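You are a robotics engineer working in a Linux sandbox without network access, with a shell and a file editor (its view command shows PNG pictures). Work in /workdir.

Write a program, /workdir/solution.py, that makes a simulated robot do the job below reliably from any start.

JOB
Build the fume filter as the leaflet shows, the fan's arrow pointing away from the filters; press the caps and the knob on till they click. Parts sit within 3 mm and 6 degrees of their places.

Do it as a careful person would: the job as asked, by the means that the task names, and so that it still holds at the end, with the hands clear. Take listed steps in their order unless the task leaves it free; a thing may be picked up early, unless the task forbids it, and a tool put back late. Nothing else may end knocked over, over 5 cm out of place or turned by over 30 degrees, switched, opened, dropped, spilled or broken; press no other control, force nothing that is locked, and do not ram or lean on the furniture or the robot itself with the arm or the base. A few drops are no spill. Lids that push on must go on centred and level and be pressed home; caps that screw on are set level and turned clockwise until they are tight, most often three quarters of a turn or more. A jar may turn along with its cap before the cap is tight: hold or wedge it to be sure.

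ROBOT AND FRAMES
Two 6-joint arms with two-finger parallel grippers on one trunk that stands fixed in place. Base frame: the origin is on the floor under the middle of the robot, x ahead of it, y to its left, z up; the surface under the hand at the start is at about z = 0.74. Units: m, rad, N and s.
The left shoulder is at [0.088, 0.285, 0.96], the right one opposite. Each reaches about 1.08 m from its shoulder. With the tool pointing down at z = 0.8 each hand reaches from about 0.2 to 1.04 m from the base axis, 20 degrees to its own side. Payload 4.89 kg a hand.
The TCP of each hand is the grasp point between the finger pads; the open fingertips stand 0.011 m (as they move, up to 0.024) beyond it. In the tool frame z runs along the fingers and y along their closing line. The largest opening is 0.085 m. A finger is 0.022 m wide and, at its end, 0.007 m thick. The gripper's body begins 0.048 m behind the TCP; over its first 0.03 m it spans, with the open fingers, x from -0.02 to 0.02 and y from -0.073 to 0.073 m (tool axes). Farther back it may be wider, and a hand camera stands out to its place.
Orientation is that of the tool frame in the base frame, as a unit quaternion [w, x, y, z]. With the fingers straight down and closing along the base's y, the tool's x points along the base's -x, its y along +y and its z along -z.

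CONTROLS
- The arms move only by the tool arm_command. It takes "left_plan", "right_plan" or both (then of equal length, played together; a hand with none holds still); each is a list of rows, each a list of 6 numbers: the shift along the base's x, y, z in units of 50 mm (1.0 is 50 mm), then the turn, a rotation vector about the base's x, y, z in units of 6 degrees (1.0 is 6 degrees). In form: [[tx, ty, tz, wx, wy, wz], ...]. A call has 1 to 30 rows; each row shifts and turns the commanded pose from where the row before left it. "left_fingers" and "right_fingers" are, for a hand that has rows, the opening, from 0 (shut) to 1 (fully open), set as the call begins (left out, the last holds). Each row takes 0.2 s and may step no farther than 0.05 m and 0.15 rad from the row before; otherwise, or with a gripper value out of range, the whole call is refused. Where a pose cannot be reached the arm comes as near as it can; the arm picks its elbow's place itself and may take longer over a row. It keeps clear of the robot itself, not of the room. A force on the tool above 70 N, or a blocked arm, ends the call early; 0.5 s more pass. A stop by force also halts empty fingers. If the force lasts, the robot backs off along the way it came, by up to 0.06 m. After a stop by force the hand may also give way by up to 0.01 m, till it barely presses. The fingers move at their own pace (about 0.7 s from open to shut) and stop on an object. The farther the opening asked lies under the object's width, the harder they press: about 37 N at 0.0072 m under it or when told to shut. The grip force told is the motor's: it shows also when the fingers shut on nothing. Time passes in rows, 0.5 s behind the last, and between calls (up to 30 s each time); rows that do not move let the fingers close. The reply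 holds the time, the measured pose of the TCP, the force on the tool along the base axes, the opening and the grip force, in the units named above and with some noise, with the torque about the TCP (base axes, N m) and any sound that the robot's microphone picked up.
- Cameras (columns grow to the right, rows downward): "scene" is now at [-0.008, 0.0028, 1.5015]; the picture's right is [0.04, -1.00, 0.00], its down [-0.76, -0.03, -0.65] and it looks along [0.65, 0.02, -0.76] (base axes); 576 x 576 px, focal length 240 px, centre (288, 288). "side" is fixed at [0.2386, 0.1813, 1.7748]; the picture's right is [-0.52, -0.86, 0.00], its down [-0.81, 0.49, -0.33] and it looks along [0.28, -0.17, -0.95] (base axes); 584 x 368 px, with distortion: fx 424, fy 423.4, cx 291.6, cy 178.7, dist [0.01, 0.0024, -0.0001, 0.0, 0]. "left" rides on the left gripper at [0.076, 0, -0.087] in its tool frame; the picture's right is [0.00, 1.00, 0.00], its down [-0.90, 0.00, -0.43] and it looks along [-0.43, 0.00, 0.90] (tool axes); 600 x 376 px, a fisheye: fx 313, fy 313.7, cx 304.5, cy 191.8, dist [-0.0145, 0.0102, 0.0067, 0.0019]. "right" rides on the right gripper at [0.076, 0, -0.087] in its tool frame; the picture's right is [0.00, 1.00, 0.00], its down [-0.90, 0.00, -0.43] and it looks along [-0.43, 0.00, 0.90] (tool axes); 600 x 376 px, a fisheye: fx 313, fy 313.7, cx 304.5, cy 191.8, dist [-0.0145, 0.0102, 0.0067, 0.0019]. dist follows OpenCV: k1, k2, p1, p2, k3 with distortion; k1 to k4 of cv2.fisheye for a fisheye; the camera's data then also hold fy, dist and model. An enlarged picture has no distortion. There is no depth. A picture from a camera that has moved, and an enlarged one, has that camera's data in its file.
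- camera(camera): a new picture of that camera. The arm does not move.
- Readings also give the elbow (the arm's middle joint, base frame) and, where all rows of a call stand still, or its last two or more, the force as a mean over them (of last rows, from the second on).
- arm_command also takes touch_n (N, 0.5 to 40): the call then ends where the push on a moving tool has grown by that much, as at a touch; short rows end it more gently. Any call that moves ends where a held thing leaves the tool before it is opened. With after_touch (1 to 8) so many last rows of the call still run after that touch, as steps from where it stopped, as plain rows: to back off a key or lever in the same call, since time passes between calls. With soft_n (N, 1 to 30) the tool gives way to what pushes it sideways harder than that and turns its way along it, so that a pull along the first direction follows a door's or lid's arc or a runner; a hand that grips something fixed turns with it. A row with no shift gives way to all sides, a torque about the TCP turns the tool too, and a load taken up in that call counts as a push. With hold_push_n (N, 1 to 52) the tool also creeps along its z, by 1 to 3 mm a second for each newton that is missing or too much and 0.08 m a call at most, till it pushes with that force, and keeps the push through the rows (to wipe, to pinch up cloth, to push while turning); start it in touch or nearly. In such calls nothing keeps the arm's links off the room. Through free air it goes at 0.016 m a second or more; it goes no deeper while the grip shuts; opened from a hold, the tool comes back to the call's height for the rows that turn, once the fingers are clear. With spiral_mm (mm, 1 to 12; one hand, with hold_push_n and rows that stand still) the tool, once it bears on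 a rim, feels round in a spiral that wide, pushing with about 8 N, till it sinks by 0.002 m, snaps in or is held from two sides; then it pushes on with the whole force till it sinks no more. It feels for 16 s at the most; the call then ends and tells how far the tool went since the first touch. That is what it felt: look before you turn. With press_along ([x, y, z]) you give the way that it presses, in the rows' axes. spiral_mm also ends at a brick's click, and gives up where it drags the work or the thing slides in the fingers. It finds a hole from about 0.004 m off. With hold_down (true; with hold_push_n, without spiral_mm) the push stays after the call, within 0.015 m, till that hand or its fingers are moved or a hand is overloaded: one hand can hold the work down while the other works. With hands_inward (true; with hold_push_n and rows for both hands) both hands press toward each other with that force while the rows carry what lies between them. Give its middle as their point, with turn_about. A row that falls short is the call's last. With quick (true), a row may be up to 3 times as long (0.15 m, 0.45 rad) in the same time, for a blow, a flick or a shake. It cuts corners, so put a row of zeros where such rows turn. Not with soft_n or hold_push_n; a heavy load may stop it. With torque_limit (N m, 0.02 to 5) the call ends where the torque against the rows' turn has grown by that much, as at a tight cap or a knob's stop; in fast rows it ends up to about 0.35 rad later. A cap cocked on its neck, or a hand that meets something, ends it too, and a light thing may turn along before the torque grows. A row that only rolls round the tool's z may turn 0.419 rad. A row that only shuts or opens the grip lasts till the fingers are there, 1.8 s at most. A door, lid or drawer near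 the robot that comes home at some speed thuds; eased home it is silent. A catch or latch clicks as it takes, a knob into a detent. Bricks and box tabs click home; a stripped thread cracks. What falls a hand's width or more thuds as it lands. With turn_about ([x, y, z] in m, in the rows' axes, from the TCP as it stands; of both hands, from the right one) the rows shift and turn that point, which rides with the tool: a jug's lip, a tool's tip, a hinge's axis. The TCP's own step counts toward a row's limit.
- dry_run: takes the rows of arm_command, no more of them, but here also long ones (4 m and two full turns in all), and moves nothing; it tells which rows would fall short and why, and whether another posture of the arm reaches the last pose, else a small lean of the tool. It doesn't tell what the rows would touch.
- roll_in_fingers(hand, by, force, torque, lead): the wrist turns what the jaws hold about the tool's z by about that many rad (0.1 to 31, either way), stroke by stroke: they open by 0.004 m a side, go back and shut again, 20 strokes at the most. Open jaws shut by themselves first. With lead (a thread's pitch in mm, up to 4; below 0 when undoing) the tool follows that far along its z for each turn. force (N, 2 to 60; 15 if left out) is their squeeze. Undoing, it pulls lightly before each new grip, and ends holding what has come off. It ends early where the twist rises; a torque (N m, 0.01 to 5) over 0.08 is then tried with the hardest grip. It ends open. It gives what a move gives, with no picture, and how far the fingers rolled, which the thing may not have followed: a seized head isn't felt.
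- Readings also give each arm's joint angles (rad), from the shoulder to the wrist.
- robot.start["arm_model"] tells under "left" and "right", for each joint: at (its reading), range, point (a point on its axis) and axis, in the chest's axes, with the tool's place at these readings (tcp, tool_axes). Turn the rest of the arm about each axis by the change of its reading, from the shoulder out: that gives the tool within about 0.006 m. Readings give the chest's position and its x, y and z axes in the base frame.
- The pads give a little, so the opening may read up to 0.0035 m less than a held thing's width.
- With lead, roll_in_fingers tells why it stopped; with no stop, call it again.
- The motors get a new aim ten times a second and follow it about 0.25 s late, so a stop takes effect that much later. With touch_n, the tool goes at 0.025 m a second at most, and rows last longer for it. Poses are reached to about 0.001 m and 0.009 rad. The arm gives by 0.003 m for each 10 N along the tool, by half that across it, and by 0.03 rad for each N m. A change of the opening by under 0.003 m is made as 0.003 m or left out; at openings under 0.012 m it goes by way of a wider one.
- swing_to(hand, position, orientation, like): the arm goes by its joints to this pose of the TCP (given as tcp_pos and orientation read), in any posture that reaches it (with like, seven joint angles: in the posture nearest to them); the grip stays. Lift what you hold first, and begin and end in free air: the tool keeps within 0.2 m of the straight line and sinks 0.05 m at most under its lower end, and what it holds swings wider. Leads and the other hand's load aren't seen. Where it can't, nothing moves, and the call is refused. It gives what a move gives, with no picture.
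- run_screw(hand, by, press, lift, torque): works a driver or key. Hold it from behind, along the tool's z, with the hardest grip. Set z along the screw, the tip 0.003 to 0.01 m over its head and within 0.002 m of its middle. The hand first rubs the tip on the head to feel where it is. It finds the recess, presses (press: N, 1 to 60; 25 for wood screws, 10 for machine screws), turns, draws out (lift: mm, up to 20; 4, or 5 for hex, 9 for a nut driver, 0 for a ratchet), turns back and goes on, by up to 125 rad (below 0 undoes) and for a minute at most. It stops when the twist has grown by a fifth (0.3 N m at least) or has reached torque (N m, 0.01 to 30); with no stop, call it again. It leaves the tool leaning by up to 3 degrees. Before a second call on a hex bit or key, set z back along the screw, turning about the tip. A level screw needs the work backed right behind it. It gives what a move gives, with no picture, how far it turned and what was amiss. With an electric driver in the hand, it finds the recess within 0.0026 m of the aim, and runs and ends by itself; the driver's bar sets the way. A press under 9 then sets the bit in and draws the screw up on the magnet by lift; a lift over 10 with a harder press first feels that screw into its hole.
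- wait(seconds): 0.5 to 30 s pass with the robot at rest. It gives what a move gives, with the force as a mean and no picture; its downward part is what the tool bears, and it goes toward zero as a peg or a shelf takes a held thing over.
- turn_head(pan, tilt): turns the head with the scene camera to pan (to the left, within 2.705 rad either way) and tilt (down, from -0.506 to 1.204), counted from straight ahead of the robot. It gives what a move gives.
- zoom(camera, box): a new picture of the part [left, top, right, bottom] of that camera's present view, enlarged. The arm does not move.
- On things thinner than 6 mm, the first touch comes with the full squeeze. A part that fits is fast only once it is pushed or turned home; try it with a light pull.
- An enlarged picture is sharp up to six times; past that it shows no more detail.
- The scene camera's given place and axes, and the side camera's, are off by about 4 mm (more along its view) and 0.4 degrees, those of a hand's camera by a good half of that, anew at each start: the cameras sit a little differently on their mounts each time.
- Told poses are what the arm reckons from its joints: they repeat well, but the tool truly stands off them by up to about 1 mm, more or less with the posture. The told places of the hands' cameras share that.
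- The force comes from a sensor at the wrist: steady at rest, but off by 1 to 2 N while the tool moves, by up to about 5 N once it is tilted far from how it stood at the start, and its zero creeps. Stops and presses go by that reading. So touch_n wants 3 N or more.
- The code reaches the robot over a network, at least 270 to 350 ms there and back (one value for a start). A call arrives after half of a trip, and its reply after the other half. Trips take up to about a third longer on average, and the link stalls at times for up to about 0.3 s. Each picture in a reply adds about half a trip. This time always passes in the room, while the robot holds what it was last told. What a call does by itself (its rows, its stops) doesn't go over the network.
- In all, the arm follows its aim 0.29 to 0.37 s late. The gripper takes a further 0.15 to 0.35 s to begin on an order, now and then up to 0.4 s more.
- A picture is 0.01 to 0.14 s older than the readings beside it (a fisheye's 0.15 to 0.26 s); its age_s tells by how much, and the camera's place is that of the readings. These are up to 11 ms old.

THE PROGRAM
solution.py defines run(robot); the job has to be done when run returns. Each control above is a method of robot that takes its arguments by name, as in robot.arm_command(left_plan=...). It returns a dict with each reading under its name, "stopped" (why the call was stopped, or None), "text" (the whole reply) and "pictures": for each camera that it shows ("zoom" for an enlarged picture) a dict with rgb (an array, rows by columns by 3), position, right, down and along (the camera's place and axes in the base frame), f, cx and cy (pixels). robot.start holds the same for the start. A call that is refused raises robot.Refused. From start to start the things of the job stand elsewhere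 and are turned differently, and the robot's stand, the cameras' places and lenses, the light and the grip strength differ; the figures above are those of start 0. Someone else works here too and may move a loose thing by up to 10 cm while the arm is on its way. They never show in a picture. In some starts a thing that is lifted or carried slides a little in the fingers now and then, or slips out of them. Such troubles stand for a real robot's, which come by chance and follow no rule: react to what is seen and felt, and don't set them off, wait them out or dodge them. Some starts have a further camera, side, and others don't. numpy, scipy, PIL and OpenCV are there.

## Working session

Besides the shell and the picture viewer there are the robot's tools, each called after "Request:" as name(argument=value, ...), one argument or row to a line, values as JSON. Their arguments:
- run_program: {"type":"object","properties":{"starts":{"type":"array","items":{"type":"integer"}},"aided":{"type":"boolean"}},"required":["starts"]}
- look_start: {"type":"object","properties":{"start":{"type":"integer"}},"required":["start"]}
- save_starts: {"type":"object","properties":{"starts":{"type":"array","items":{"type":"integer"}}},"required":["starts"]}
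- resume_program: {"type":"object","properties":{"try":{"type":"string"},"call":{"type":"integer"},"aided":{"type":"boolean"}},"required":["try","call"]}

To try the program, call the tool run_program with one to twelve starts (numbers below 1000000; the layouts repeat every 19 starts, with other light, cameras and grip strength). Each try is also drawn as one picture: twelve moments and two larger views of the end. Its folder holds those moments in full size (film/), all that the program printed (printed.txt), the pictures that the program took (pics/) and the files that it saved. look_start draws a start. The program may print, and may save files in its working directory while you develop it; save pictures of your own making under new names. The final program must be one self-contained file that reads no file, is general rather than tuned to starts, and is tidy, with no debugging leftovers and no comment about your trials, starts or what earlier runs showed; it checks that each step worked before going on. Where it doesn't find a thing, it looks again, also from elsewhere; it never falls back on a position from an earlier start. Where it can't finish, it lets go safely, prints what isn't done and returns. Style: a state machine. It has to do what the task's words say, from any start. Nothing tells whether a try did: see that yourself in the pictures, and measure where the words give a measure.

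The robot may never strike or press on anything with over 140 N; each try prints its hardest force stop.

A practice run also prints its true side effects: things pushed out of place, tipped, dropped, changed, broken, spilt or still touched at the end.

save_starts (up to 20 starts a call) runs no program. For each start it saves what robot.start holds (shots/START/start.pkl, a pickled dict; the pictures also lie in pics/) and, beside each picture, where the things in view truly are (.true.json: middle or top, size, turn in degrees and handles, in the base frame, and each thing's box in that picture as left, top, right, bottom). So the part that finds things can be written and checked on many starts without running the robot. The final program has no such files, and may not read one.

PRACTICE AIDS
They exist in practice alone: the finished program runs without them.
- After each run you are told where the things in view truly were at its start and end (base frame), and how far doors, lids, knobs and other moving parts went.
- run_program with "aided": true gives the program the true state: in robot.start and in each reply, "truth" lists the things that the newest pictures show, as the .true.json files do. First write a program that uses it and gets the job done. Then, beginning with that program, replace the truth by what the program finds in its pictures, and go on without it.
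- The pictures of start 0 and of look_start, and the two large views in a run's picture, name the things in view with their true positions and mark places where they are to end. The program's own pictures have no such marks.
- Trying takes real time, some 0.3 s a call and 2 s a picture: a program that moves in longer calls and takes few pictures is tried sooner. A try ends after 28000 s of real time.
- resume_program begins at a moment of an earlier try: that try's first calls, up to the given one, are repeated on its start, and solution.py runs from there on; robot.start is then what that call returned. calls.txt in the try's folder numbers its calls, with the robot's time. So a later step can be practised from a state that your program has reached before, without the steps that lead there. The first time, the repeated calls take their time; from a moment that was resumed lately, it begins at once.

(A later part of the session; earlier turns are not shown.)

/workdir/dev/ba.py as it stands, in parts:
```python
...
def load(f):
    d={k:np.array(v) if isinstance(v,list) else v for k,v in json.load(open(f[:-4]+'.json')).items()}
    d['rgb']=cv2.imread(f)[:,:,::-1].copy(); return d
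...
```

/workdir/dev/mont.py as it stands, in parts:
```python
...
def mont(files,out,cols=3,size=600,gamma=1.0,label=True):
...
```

```bash
cd /workdir; ls; ls dev dev/src runs; cat dev/src/00_geometry.py dev/src/20_vision.py
```

```text
dev
pics
runs
shots
solution.py
start0
tools_truth.py
dev:
ba.py
cal004.npy
collect.py
explore_lib.py
mont.py
reach.py
rect.py
src
sw.py

dev/src:
00_geometry.py
20_vision.py
30_arm.py

runs:
002_start0
003_start0
004_start0
005_start0
006_start0
007_start0
008_start0
008_start1
008_start6
"""Builds the fume filter: finds each part with the cameras, carries it to the base and checks that it sits."""
import itertools
from dataclasses import dataclass, field

import cv2
import numpy as np
from scipy.ndimage import gaussian_filter1d
from scipy.spatial.transform import Rotation

MM = 0.001
TABLE_Z = 0.74
TRAY = 9 * MM
X, Y, Z = np.eye(3)
DOWN = np.diag([-1.0, 1.0, -1.0])


# ---------------------------------------------------------------- geometry

def turn(vector):
    return Rotation.from_rotvec(vector).as_matrix()


def turn_of(R):
    return Rotation.from_matrix(R).as_rotvec()


def pose(p=(0, 0, 0), R=np.eye(3)):
    T = np.eye(4)
    T[:3, :3], T[:3, 3] = R, p
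    return T


def inverse(T):
    return pose(-T[:3, :3].T @ T[:3, 3], T[:3, :3].T)


def apply(T, points):
    return np.asarray(points) @ T[:3, :3].T + T[:3, 3]


def shifted(T, d):
    return pose(T[:3, 3] + d, T[:3, :3])


def unit(v):
    return v / np.maximum(np.linalg.norm(v, axis=-1, keepdims=True), 1e-12)


def wrap(angle):
    return (angle + np.pi) % (2 * np.pi) - np.pi


def heading(v):
    return np.arctan2(v[1], v[0])


def swing(a, b):
    """The shortest turn that takes direction a to direction b, as a rotation vector."""
    axis = np.cross(a, b)
    return unit(axis) * np.arctan2(np.linalg.norm(axis), a @ b)


def box(x0, x1, y0, y1, z0, z1):
    """A box from its limits in mm, as (pose, half sizes)."""
    low, high = np.array([x0, y0, z0]) * MM, np.array([x1, y1, z1]) * MM
    return pose((low + high) / 2), np.abs(high - low) / 2


def placed(T, boxes):
    return [(T @ B, half) for B, half in boxes]


def corners(boxes):
    signs = np.array(list(itertools.product((-1, 1), repeat=3)))
    return np.vstack([apply(B, signs * half) for B, half in boxes])


def skin(boxes, step):
    """Points spread over the surfaces of the boxes."""
    points = []
    for B, half in boxes:
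        grid = np.stack(np.meshgrid(*[np.linspace(-h, h, int(2 * h / step) + 2) for h in half]), -1).reshape(-1, 3)
        points.append(apply(B, grid[(np.abs(grid) > half - 1e-6).any(1)]))
    return np.vstack(points)


def distance(points, boxes, far=0.03):
    """The least distance from the points to the boxes (below 0 inside), up to far."""
    low, high = points.min(0), points.max(0)
    for B, half in boxes:
        extent = np.abs(B[:3, :3]) @ half + far
        if (B[:3, 3] + extent > low).all() and (B[:3, 3] - extent < high).all():
            q = np.abs((points - B[:3, 3]) @ B[:3, :3]) - half
            far = min(far, (np.linalg.norm(np.maximum(q, 0), axis=1) + np.minimum(q.max(1), 0)).min())
    return far


def hidden(points, eye, boxes, grow):
    """Which points lie behind one of the boxes (made larger by grow) as seen from the eye."""
    covered = np.zeros(len(points), bool)
    for B, half in boxes:
        origin = (eye - B[:3, 3]) @ B[:3, :3]
        if (np.abs(origin) < half + grow).all():
            continue
        ray = (points - eye) @ B[:3, :3] + 1e-12
        a, b = (-half - grow - origin) / ray, (half + grow - origin) / ray
        enter, leave = np.minimum(a, b).max(1), np.maximum(a, b).min(1)
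        covered |= (enter < leave) & (leave > 0) & (enter < 1)
    return covered


# ---------------------------------------------------------------- pictures

def camera_pose(data):
    u, _, v = np.linalg.svd(np.array([data["right"], data["down"], data["along"]]).T)
    return pose(data["position"], u @ v)


def square_around(pixels, width, height):
    """A square zoom box around the pixels, inside the picture."""
    pixels = np.clip(pixels, 0, [width, height])
    low, high = pixels.min(0), pixels.max(0)
    side = int(np.clip((high - low).max() + 10, 60, height))
    left, top = np.clip((low + high - side) / 2, 0, [width - side, height - side]).astype(int).tolist()
    return [left, top, left + side, top + side]


class Picture:
    """An enlarged (pinhole) picture, its camera, and the boxes of the gripper that stands in it."""

    def __init__(self, data, camera, blockers):
        self.rgb = data["rgb"].astype(np.float32)
        self.told, self.camera, self.blockers = camera_pose(data), camera, blockers
        self.f, self.centre = data["f"], np.array([data["cx"], data["cy"]]) - 0.5

    @property
    def pose(self):
        return self.told @ self.camera.correction

    def project(self, points):
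        local = apply(inverse(self.pose), points)
        return self.f * local[..., :2] / np.maximum(local[..., 2:], 1e-3) + self.centre

    def holds(self, pixels, border=3):
        return ((pixels > border) & (pixels < np.array(self.rgb.shape[1::-1]) - 1 - border)).all(-1)

    def sample(self, pixels):
        return cv2.remap(self.rgb, pixels.astype(np.float32), None, cv2.INTER_LINEAR, borderMode=cv2.BORDER_REPLICATE)
```

```bash
cd /workdir; cat dev/src/30_arm.py; cat dev/collect.py; cat dev/mont.py; cat tools_truth.py
```

```text
# ---------------------------------------------------------------- arms

FULL_OPENING = 0.0853
WRIST_TO_TCP, WRIST_LINK, WRIST_OFFSET, UPPER_ARM, FOREARM = 0.242, 0.1, 0.134, 0.425, 0.392
STILL = [0.0] * 6


def fingertip(opening):
    """How far the fingertips stand beyond the TCP."""
    return 0.0244 - 0.057 + np.sqrt(0.057 ** 2 - (opening / 2 - 0.0053) ** 2)


def gripper_boxes(opening):
    """The gripper, its camera and the wrist in the tool frame."""
    y, tip = opening / 2 / MM, fingertip(opening) / MM
    boxes = [box(-20, 20, -73, 73, -90, -50), box(-36, 36, -36, 36, -290, -76),
             box(30, 100, -15, 15, -120, -76), box(-59, -30, -18, 18, -120, -74)]
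    for s in (-1, 1):
        boxes += [box(-11, 11, s * y, s * (y + 7), tip - 38, tip),
                  box(-9, 9, s * (y + 7), s * (y + 13.5), tip - 40, tip - 6),
                  box(-19, 19, s * min(y, max(y - 14, 10)), s * (y + 32), -52, tip - 39)]
    return boxes


class Slipped(Exception):
    """The held part has left the fingers."""


class Arm:
    def __init__(self, robot, name):
        self.robot, self.name = robot, name
        self.side = 1 if name == "left" else -1
        self.shoulder = np.array(robot.start["chest position"]) + robot.start["arm_model"][name]["point"][0]
        self.holding = False
        self.read(robot.start)
        self.lens = robot.start["pictures"][name]
        self.mount = inverse(self.pose) @ camera_pose(self.lens)
        self.correction = np.eye(4)
        self.calibrated = False

    def read(self, reply):
        w, x, y, z = reply[self.name + "_orientation"]
        self.pose = pose(reply[self.name + "_tcp_pos"], Rotation.from_quat([x, y, z, w]).as_matrix())
        self.opening = reply[self.name + "_opening"]
        self.force = np.array(reply[self.name + "_ft_force"])
        self.reply = reply
        if self.holding and self.opening < 0.002:
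            self.holding = False
            raise Slipped
        return reply

    def posture(self, T):
        """For a tool pose: the reach that is left, the arm's heading and the angle of its last joint."""
        wrist = T[:3, 3] - WRIST_TO_TCP * T[:3, 2] - self.shoulder
        radius = max(np.hypot(wrist[0], wrist[1]), 2 * WRIST_OFFSET)
        pan = heading(wrist) + self.side * np.arcsin(WRIST_OFFSET / radius)
        across = np.array([-np.sin(pan), np.cos(pan), 0])
        link = unit(np.cross(T[:3, 2], across))
        span = np.linalg.norm(wrist - WRIST_LINK * link + self.side * WRIST_OFFSET * across)
        roll = np.arctan2(np.cross(-link, T[:3, 0]) @ -T[:3, 2], -link @ T[:3, 0])
        return min(UPPER_ARM + FOREARM - span, span - 0.25), pan, roll

    def reaches(self, T, spare=0.006):
        left, _, roll = self.posture(T)
        return left > spare and abs(roll) < 2.9

    def way(self, start, goal):
        """Poses from start to goal, a row apart, turning the way round that the last joint allows."""
        tilts = [swing(-Z, T[:3, 2]) for T in (start, goal)]
        yaws = [heading(-turn(-t) @ T[:3, 0]) for t, T in zip(tilts, (start, goal))]
        allowed = sum(self.posture(goal)[1:]) - sum(self.posture(start)[1:])
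        spin = allowed + wrap(yaws[1] - yaws[0] - allowed)
        angle = np.hypot(spin, np.linalg.norm(tilts[1] - tilts[0])) * 1.1
        count = int(max(np.linalg.norm(goal[:3, 3] - start[:3, 3]) / 0.045, angle / 0.14)) + 1
        return [pose(start[:3, 3] + s * (goal[:3, 3] - start[:3, 3]),
                     turn(tilts[0] + s * (tilts[1] - tilts[0])) @ turn((yaws[0] + s * spin) * Z) @ DOWN)
                for s in np.arange(1, count + 1) / count]

    def play(self, steps, opening=None, **options):
        """Runs rows given as shift (m) and turn (rad); tells whether a stop ended them."""
        steps = np.array(steps, float)
        shifts = np.diff(np.round(np.cumsum(steps[:, :3], 0), 4), axis=0, prepend=0)
        rows = np.c_[shifts / 0.05, np.degrees(steps[:, 3:]) / 6].tolist()
        if opening is not None:
            options[self.name + "_fingers"] = float(np.clip(opening / FULL_OPENING, 0, 1))
        for first in range(0, len(rows), 30):
            if self.read(self.robot.arm_command(**{self.name + "_plan": rows[first:first + 30]}, **options))["stopped"]:
                return True
        return False

    def move(self, *goals, opening=None, **options):
        path = [self.pose]
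        for goal in goals:
            path += self.way(path[-1], goal)
        steps = [np.r_[b[:3, 3] - a[:3, 3], turn_of(b[:3, :3] @ a[:3, :3].T)] for a, b in zip(path, path[1:])]
        return self.play(steps + [STILL] * 2, opening, **options)

    def shift(self, d, step=0.04, **options):
        count = int(np.linalg.norm(d) / step) + 1
        return self.play([np.r_[np.asarray(d) / count, 0, 0, 0]] * count + [STILL], **options)

    def fingers(self, opening):
        self.play([STILL] * 3, opening)

    def settle(self, goal, point, within=0.2 * MM, angle=0.003, hop=8 * MM):
        """Brings a point of the tool frame exactly over its place at the goal pose.

        The arm leaves out very small steps, so each correction is made as the end of a larger one.
        """
        for attempt in range(10):
            spin = turn_of(goal[:3, :3] @ self.pose[:3, :3].T)
            turning = np.abs(spin) > np.array([2 * angle, 2 * angle, angle]) * (1 + attempt / 8)
            spin = spin * turning
            miss = apply(goal, point) - self.pose[:3, 3] - turn(spin) @ self.pose[:3, :3] @ point
            moving = np.abs(miss) > np.array([within, within, 0.8 * MM]) * (1 + attempt / 8)
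            if not (moving.any() or turning.any()):
                return
            gain = 1.0 if attempt == 0 else 0.7
            away = np.r_[moving * hop * np.array([-1, self.side, 1]), turning * np.array([0.04, 0.04, 0.07])]
            back = np.r_[gain * miss * moving - away[:3], turn_of(turn(gain * spin) @ turn(-away[3:]))]
            self.play([np.r_[0, 0, hop, 0, 0, 0], away, STILL, back, STILL, np.r_[0, 0, -hop, 0, 0, 0], STILL])

    def eye(self, T=None):
        return (self.pose if T is None else T) @ self.mount @ self.correction

    def pixels(self, points, T=None):
        """Where points lie in the hand camera's whole (fisheye) picture."""
        local = apply(inverse(self.eye(T)), points)
        radius = np.maximum(np.hypot(local[:, 0], local[:, 1]), 1e-9)
        theta = np.arctan2(radius, local[:, 2])
        return local[:, :2] * (self.lens["f"] * theta / radius)[:, None] + [self.lens["cx"], self.lens["cy"]]

    def look(self, points):
        """An enlarged picture of the part of the view that holds these points."""
        height, width = self.lens["rgb"].shape[:2]
        frame = square_around(self.pixels(points), width, height)
        reply = self.robot.zoom(camera=self.name, box=frame)
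        return Picture(reply["pictures"]["zoom"], self, placed(self.pose, gripper_boxes(self.opening)))


import pickle
def aim(arm,target,eye,yaw):
    """tool pose with the camera at eye, looking at target"""
    R=turn(yaw*Z)@DOWN
    al=R@arm.mount[:3,2]; want=unit(np.array(target)-eye)
    # look a little above the optical axis, clear of the fingers
    al=unit(al+0.18*(R@-arm.mount[:3,1]))
    R=turn(swing(al,want))@R
    return pose(eye-R@arm.mount[:3,3],R)
def run(robot):
    A={n:Arm(robot,n) for n in('left','right')}
    tr=robot.start['truth']; b=[t for t in tr if t['name']=='filter base'][0]
    a=np.radians(b['yaw']); B=pose([*b['centre'][:2],0.74],turn(a*Z))@pose([0,0.022,0]); c=B[:3,3]
    out=[]
    def keep(tag,arm,pts):
        h,w=arm.lens['rgb'].shape[:2]
        r=robot.zoom(camera=arm.name,box=square_around(arm.pixels(pts),w,h))
        out.append(dict(tag=tag,hand=arm.name,data=r['pictures']['zoom'],tool=arm.pose,opening=arm.opening,q=arm.reply[arm.name+'_joint angles']))
        print(tag,arm.name,arm.pose[:3,3],np.round(arm.posture(arm.pose),3),arm.reply[arm.name+'_joint angles'],arm.reply['stopped'])
    park={n:pose([0.42,0.55*x.side,1.15],DOWN) for n,x in A.items()}
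    for n,x in A.items(): x.move(park[n])
    robot.turn_head(pan=0,tilt=0.8)
    for bx in ([160,160,416,416],[170,210,310,350],[266,210,406,350]):
        out.append(dict(tag='scene',hand=None,data=robot.zoom(camera='scene',box=bx)['pictures']['zoom']))
    bp=apply(B,corners([box(-120,120,-114,70,0,30)]))
    for n,x in A.items():
        mid=c+[0,0.32*x.side,0.04]
        ring=mid+np.array([[0.24,0,0],[-0.24,0,0],[0,0.24,0],[0,-0.24,0]])
        for d in ([-0.2,0.1,0.4],[-0.2,-0.1,0.4],[-0.04,0,0.4]):
            T=aim(x,mid,mid+d,0)
            while not x.reaches(T): T=shifted(T,[-0.01,0,0])
            x.move(T); keep('survey',x,ring)
        p=np.array([c[0],c[1],0.98]); back=unit((x.shoulder-p)*[1,1,0])
        while not x.reaches(pose(p,DOWN),0.03): p=p+0.01*back
        h0=heading(-back)
        for yaw in (-1.7,-0.85,0,0.85,1.7):
            x.move(pose(p,turn((h0+yaw)*Z)@DOWN)); keep('roll',x,bp)
        side=np.cross(Z,back)
        for d in (0.1*side+0.04*back,-0.1*side+0.04*back,0.14*back,0.05*back-0.07*Z):
            x.move(pose(p+d,turn(h0*Z)@DOWN)); keep('shift',x,bp)
        x.move(shifted(x.pose,0.08*Z),park[n])
    pickle.dump(dict(start={k:v for k,v in robot.start.items()},pics=out,B=B),open('data.pkl','wb'))
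import sys,cv2,numpy as np,glob
def mont(files,out,cols=3,size=600,gamma=1.0,label=True):
    ims=[]
    for f in files:
        im=cv2.imread(f) if isinstance(f,str) else f
        s=size/max(im.shape[:2]); im=cv2.resize(im,None,fx=s,fy=s,interpolation=cv2.INTER_AREA if s<1 else cv2.INTER_CUBIC)
        if gamma!=1: im=(255*(im/255.)**gamma).astype(np.uint8)
        im=im.copy()
        if label and isinstance(f,str): cv2.putText(im,f.split('/')[-1][:-4],(4,16),0,0.5,(0,255,255),1)
        ims.append(im)
    H=max(i.shape[0] for i in ims); W=max(i.shape[1] for i in ims)
    ims=[cv2.copyMakeBorder(i,0,H-i.shape[0],0,W-i.shape[1],0) for i in ims]
    cols=min(cols,len(ims))
    while len(ims)%cols: ims.append(ims[0]*0)
    cv2.imwrite(out,np.vstack([np.hstack(ims[i:i+cols]) for i in range(0,len(ims),cols)]))
if __name__=='__main__':
    # run cols size gamma nums...
    run=glob.glob(f'/workdir/runs/{sys.argv[1]}*')[0]
    fs=[]
    for n in sys.argv[5:]: fs+=sorted(glob.glob(f'{run}/pics/{int(n):03d}_*.png'))
    mont(fs,'/workdir/pics/m.png',int(sys.argv[2]),int(sys.argv[3]),float(sys.argv[4]))
import json,glob,pickle,sys
def truth(s):
    seen={}
    for f in sorted(glob.glob(f'shots/{s}/pics/*.true.json')):
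        for t in json.load(open(f))['things']:
            seen[(t['name'],tuple(t['centre']))]=t
    return sorted(seen.values(),key=lambda t:(t['name'],t['centre']))
if __name__=='__main__':
    for s in map(int,sys.argv[1:]):
        d=pickle.load(open(f'shots/{s}/start.pkl','rb'))
        print('==',s,d['left_tcp_pos'],d['right_tcp_pos'],d['chest position'],d['head pan, tilt'])
        for t in truth(s):
            print('  ',t['name'],t['centre'],t['size'],t['yaw'],t['tilt'],{k:v for k,v in t.items() if k not in('name','centre','size','yaw','tilt','box','foot_top_z')} or '')
```

```bash
cd /workdir; cat > /tmp/v.py <<'E'
import pickle,sys,cv2,numpy as np
sys.path.insert(0,'dev')
from mont import mont
d=pickle.load(open(f'runs/008_start{sys.argv[1]}/data.pkl','rb'))
idx=list(map(int,sys.argv[2:]))
print([(i,p['tag'],p['hand'],round(p['data']['f'])) for i,p in enumerate(d['pics'])])
mont([d['pics'][i]['data']['rgb'][...,::-1].copy() for i in idx],'pics/m.png',3,600)
E
python3 /tmp/v.py 0 0 3 5 8 15 17; python3 tools_truth.py 0
```

```text
[(0, 'scene', None, 540), (1, 'scene', None, 988), (2, 'scene', None, 988), (3, 'survey', 'left', 473), (4, 'survey', 'left', 473), (5, 'survey', 'left', 409), (6, 'roll', 'left', 507), (7, 'roll', 'left', 646), (8, 'roll', 'left', 485), (9, 'roll', 'left', 550), (10, 'roll', 'left', 538), (11, 'shift', 'left', 505), (12, 'shift', 'left', 497), (13, 'shift', 'left', 617), (14, 'shift', 'left', 408), (15, 'survey', 'right', 473), (16, 'survey', 'right', 473), (17, 'survey', 'right', 409), (18, 'roll', 'right', 550), (19, 'roll', 'right', 536), (20, 'roll', 'right', 486), (21, 'roll', 'right', 617), (22, 'roll', 'right', 511), (23, 'shift', 'right', 496), (24, 'shift', 'right', 506), (25, 'shift', 'right', 614), (26, 'shift', 'right',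 407)]
== 0 [0.5969, 0.3927, 1.049] [0.5562, -0.0695, 1.0879] [-0.0, 0.0, 0.9602] [0.035, 0.867]
   carbon cassette [0.512, 0.431, 0.789] [0.016, 0.086, 0.08] -91.0 0 
   carbon cassette [0.645, 0.26, 0.789] [0.016, 0.086, 0.08] -91.0 0 
   dust screen [0.51, 0.292, 0.789] [0.01, 0.086, 0.08] -91.0 0 
   end grille [0.51, 0.232, 0.789] [0.005, 0.088, 0.081] -91.0 0 
   end grille [0.646, 0.425, 0.789] [0.005, 0.088, 0.081] -91.0 0 
   filter base [0.601, 0.023, 0.794] [0.236, 0.18, 0.108] -87.0 0 
   filter fan [0.511, 0.361, 0.789] [0.025, 0.086, 0.08] 89.0 0 
   filter lid [0.468, -0.273, 0.763] [0.224, 0.124, 0.028] -89.0 0 
   pleated filter [0.765, 0.355, 0.751] [0.022, 0.086, 0.08] 23.0 90 
   rod cap [0.58, 0.328, 0.756] [0.016, 0.016, 0.014] 14.0 0 
   side window [0.636, -0.271, 0.789] [0.005, 0.188, 0.081] 1.0 0 
   side window [0.686, -0.271, 0.789] [0.005, 0.188, 0.081] 1.0 0 
   slotted post [0.577, -0.242, 0.79] [0.02, 0.02, 0.082] -91.0 0 
   slotted post [0.577, -0.182, 0.79] [0.02, 0.02, 0.082] -98.0 0 
   slotted post [0.578, -0.302, 0.79] [0.02, 0.02, 0.082] -84.0 0 
   slotted post [0.579, -0.362, 0.79] [0.02, 0.02, 0.082] -77.0 0 
```

View /workdir/pics/m.png

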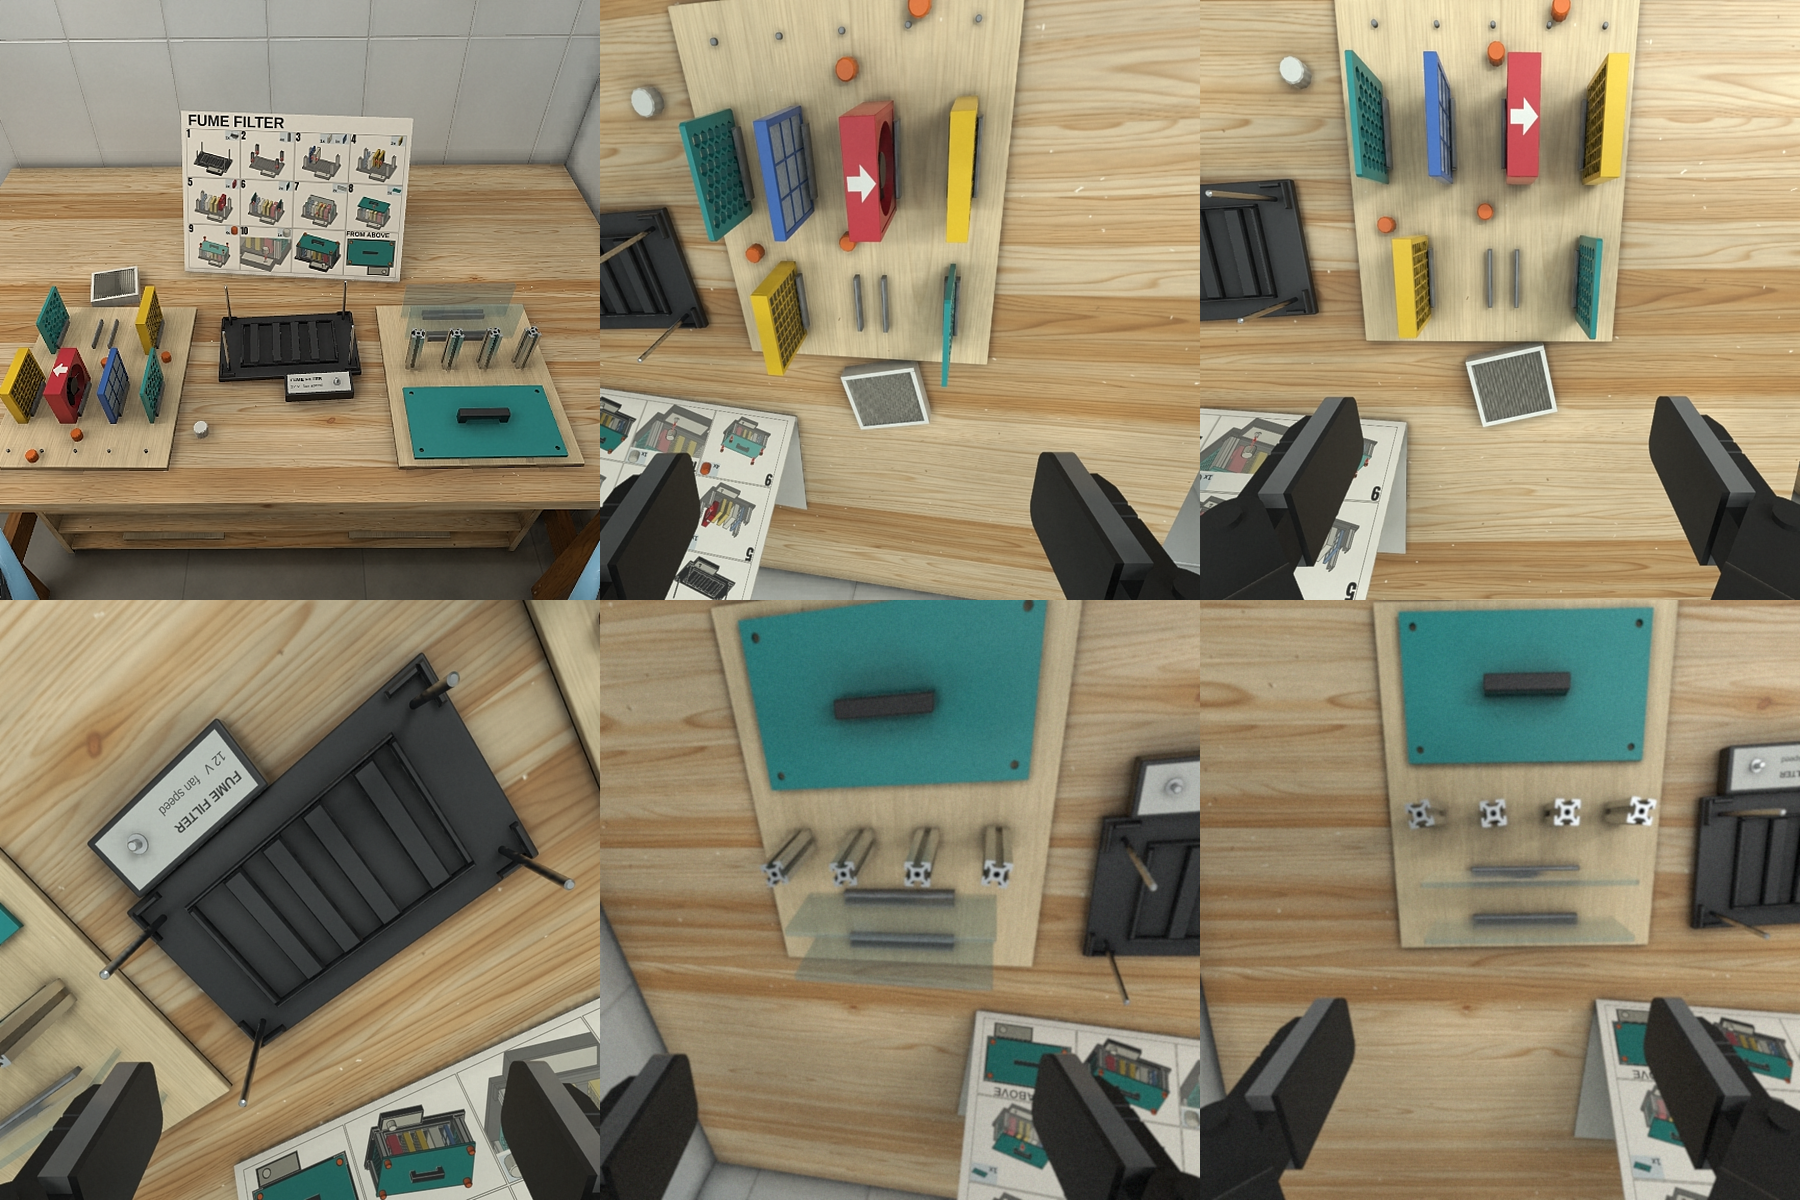

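```bash
cd /workdir; cat > /tmp/v.py <<'E'
import pickle,sys,cv2,numpy as np
sys.path.insert(0,'dev')
from mont import mont
ims=[]
for s in (1,6):
    d=pickle.load(open(f'runs/008_start{s}/data.pkl','rb'))
    ims+=[d['pics'][i]['data']['rgb'][...,::-1].copy() for i in (0,4,16,20)]
mont(ims,'pics/m.png',4,480)
E
python3 /tmp/v.py
```

```text
(no output)
```

View /workdir/pics/m.png

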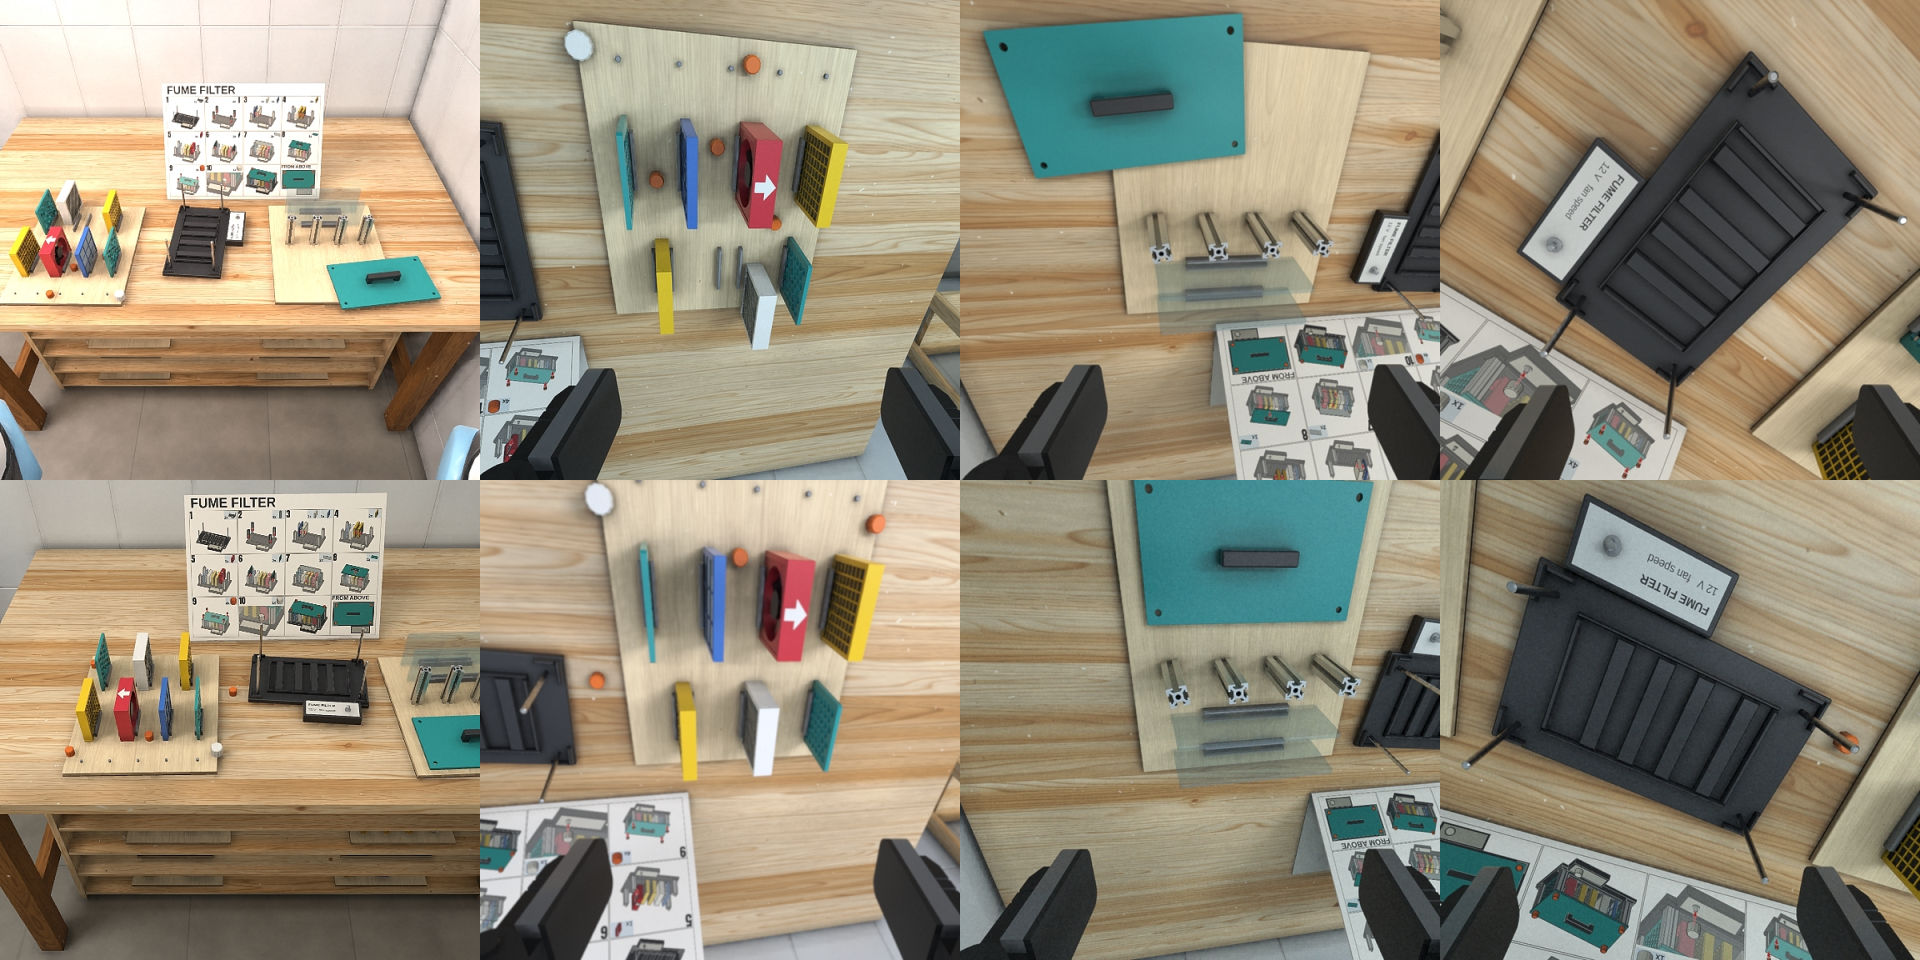

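```bash
cd /workdir; cat > /tmp/v.py <<'E'
import sys,glob,cv2
sys.path.insert(0,'dev')
from mont import mont
print(sorted(f.split('/')[-1] for f in glob.glob('runs/004_start0/pics/*.png')))
print(sorted(f.split('/')[-1] for f in glob.glob('runs/005_start0/pics/*.png')))
fs=sorted(glob.glob('runs/004_start0/pics/*zoom.png'))
mont(fs[:20],'pics/m.png',5,380,0.6)
E
python3 /tmp/v.py
```

```text
['000_left.png', '000_right.png', '000_scene.png', '000_side.png', '005_left.png', '006_zoom.png', '007_zoom.png', '008_zoom.png', '009_zoom.png', '010_zoom.png', '014_left.png', '015_zoom.png', '016_zoom.png', '017_zoom.png', '018_zoom.png', '019_zoom.png', '023_left.png', '024_zoom.png', '025_zoom.png', '026_zoom.png', '027_zoom.png', '028_zoom.png', '032_left.png', '033_zoom.png', '034_zoom.png', '035_zoom.png', '036_zoom.png', '037_zoom.png', '041_left.png', '042_zoom.png', '043_zoom.png', '044_zoom.png', '045_zoom.png', '046_zoom.png', '050_right.png', '051_zoom.png', '052_zoom.png']
['000_left.png', '000_right.png', '000_scene.png', '000_side.png', '020_right.png', '023_right.png', '025_right.png', '027_right.png', '029_right.png', '032_right.png', '036_zoom.png', '041_zoom.png', '044_zoom.png', '048_zoom.png', '052_zoom.png', '055_zoom.png', '059_right.png', '065_right.png', '066_zoom.png', '075_right.png', '080_right.png', '081_zoom.png', '082_zoom.png', '104_left.png', '112_left.png', '113_zoom.png']
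```

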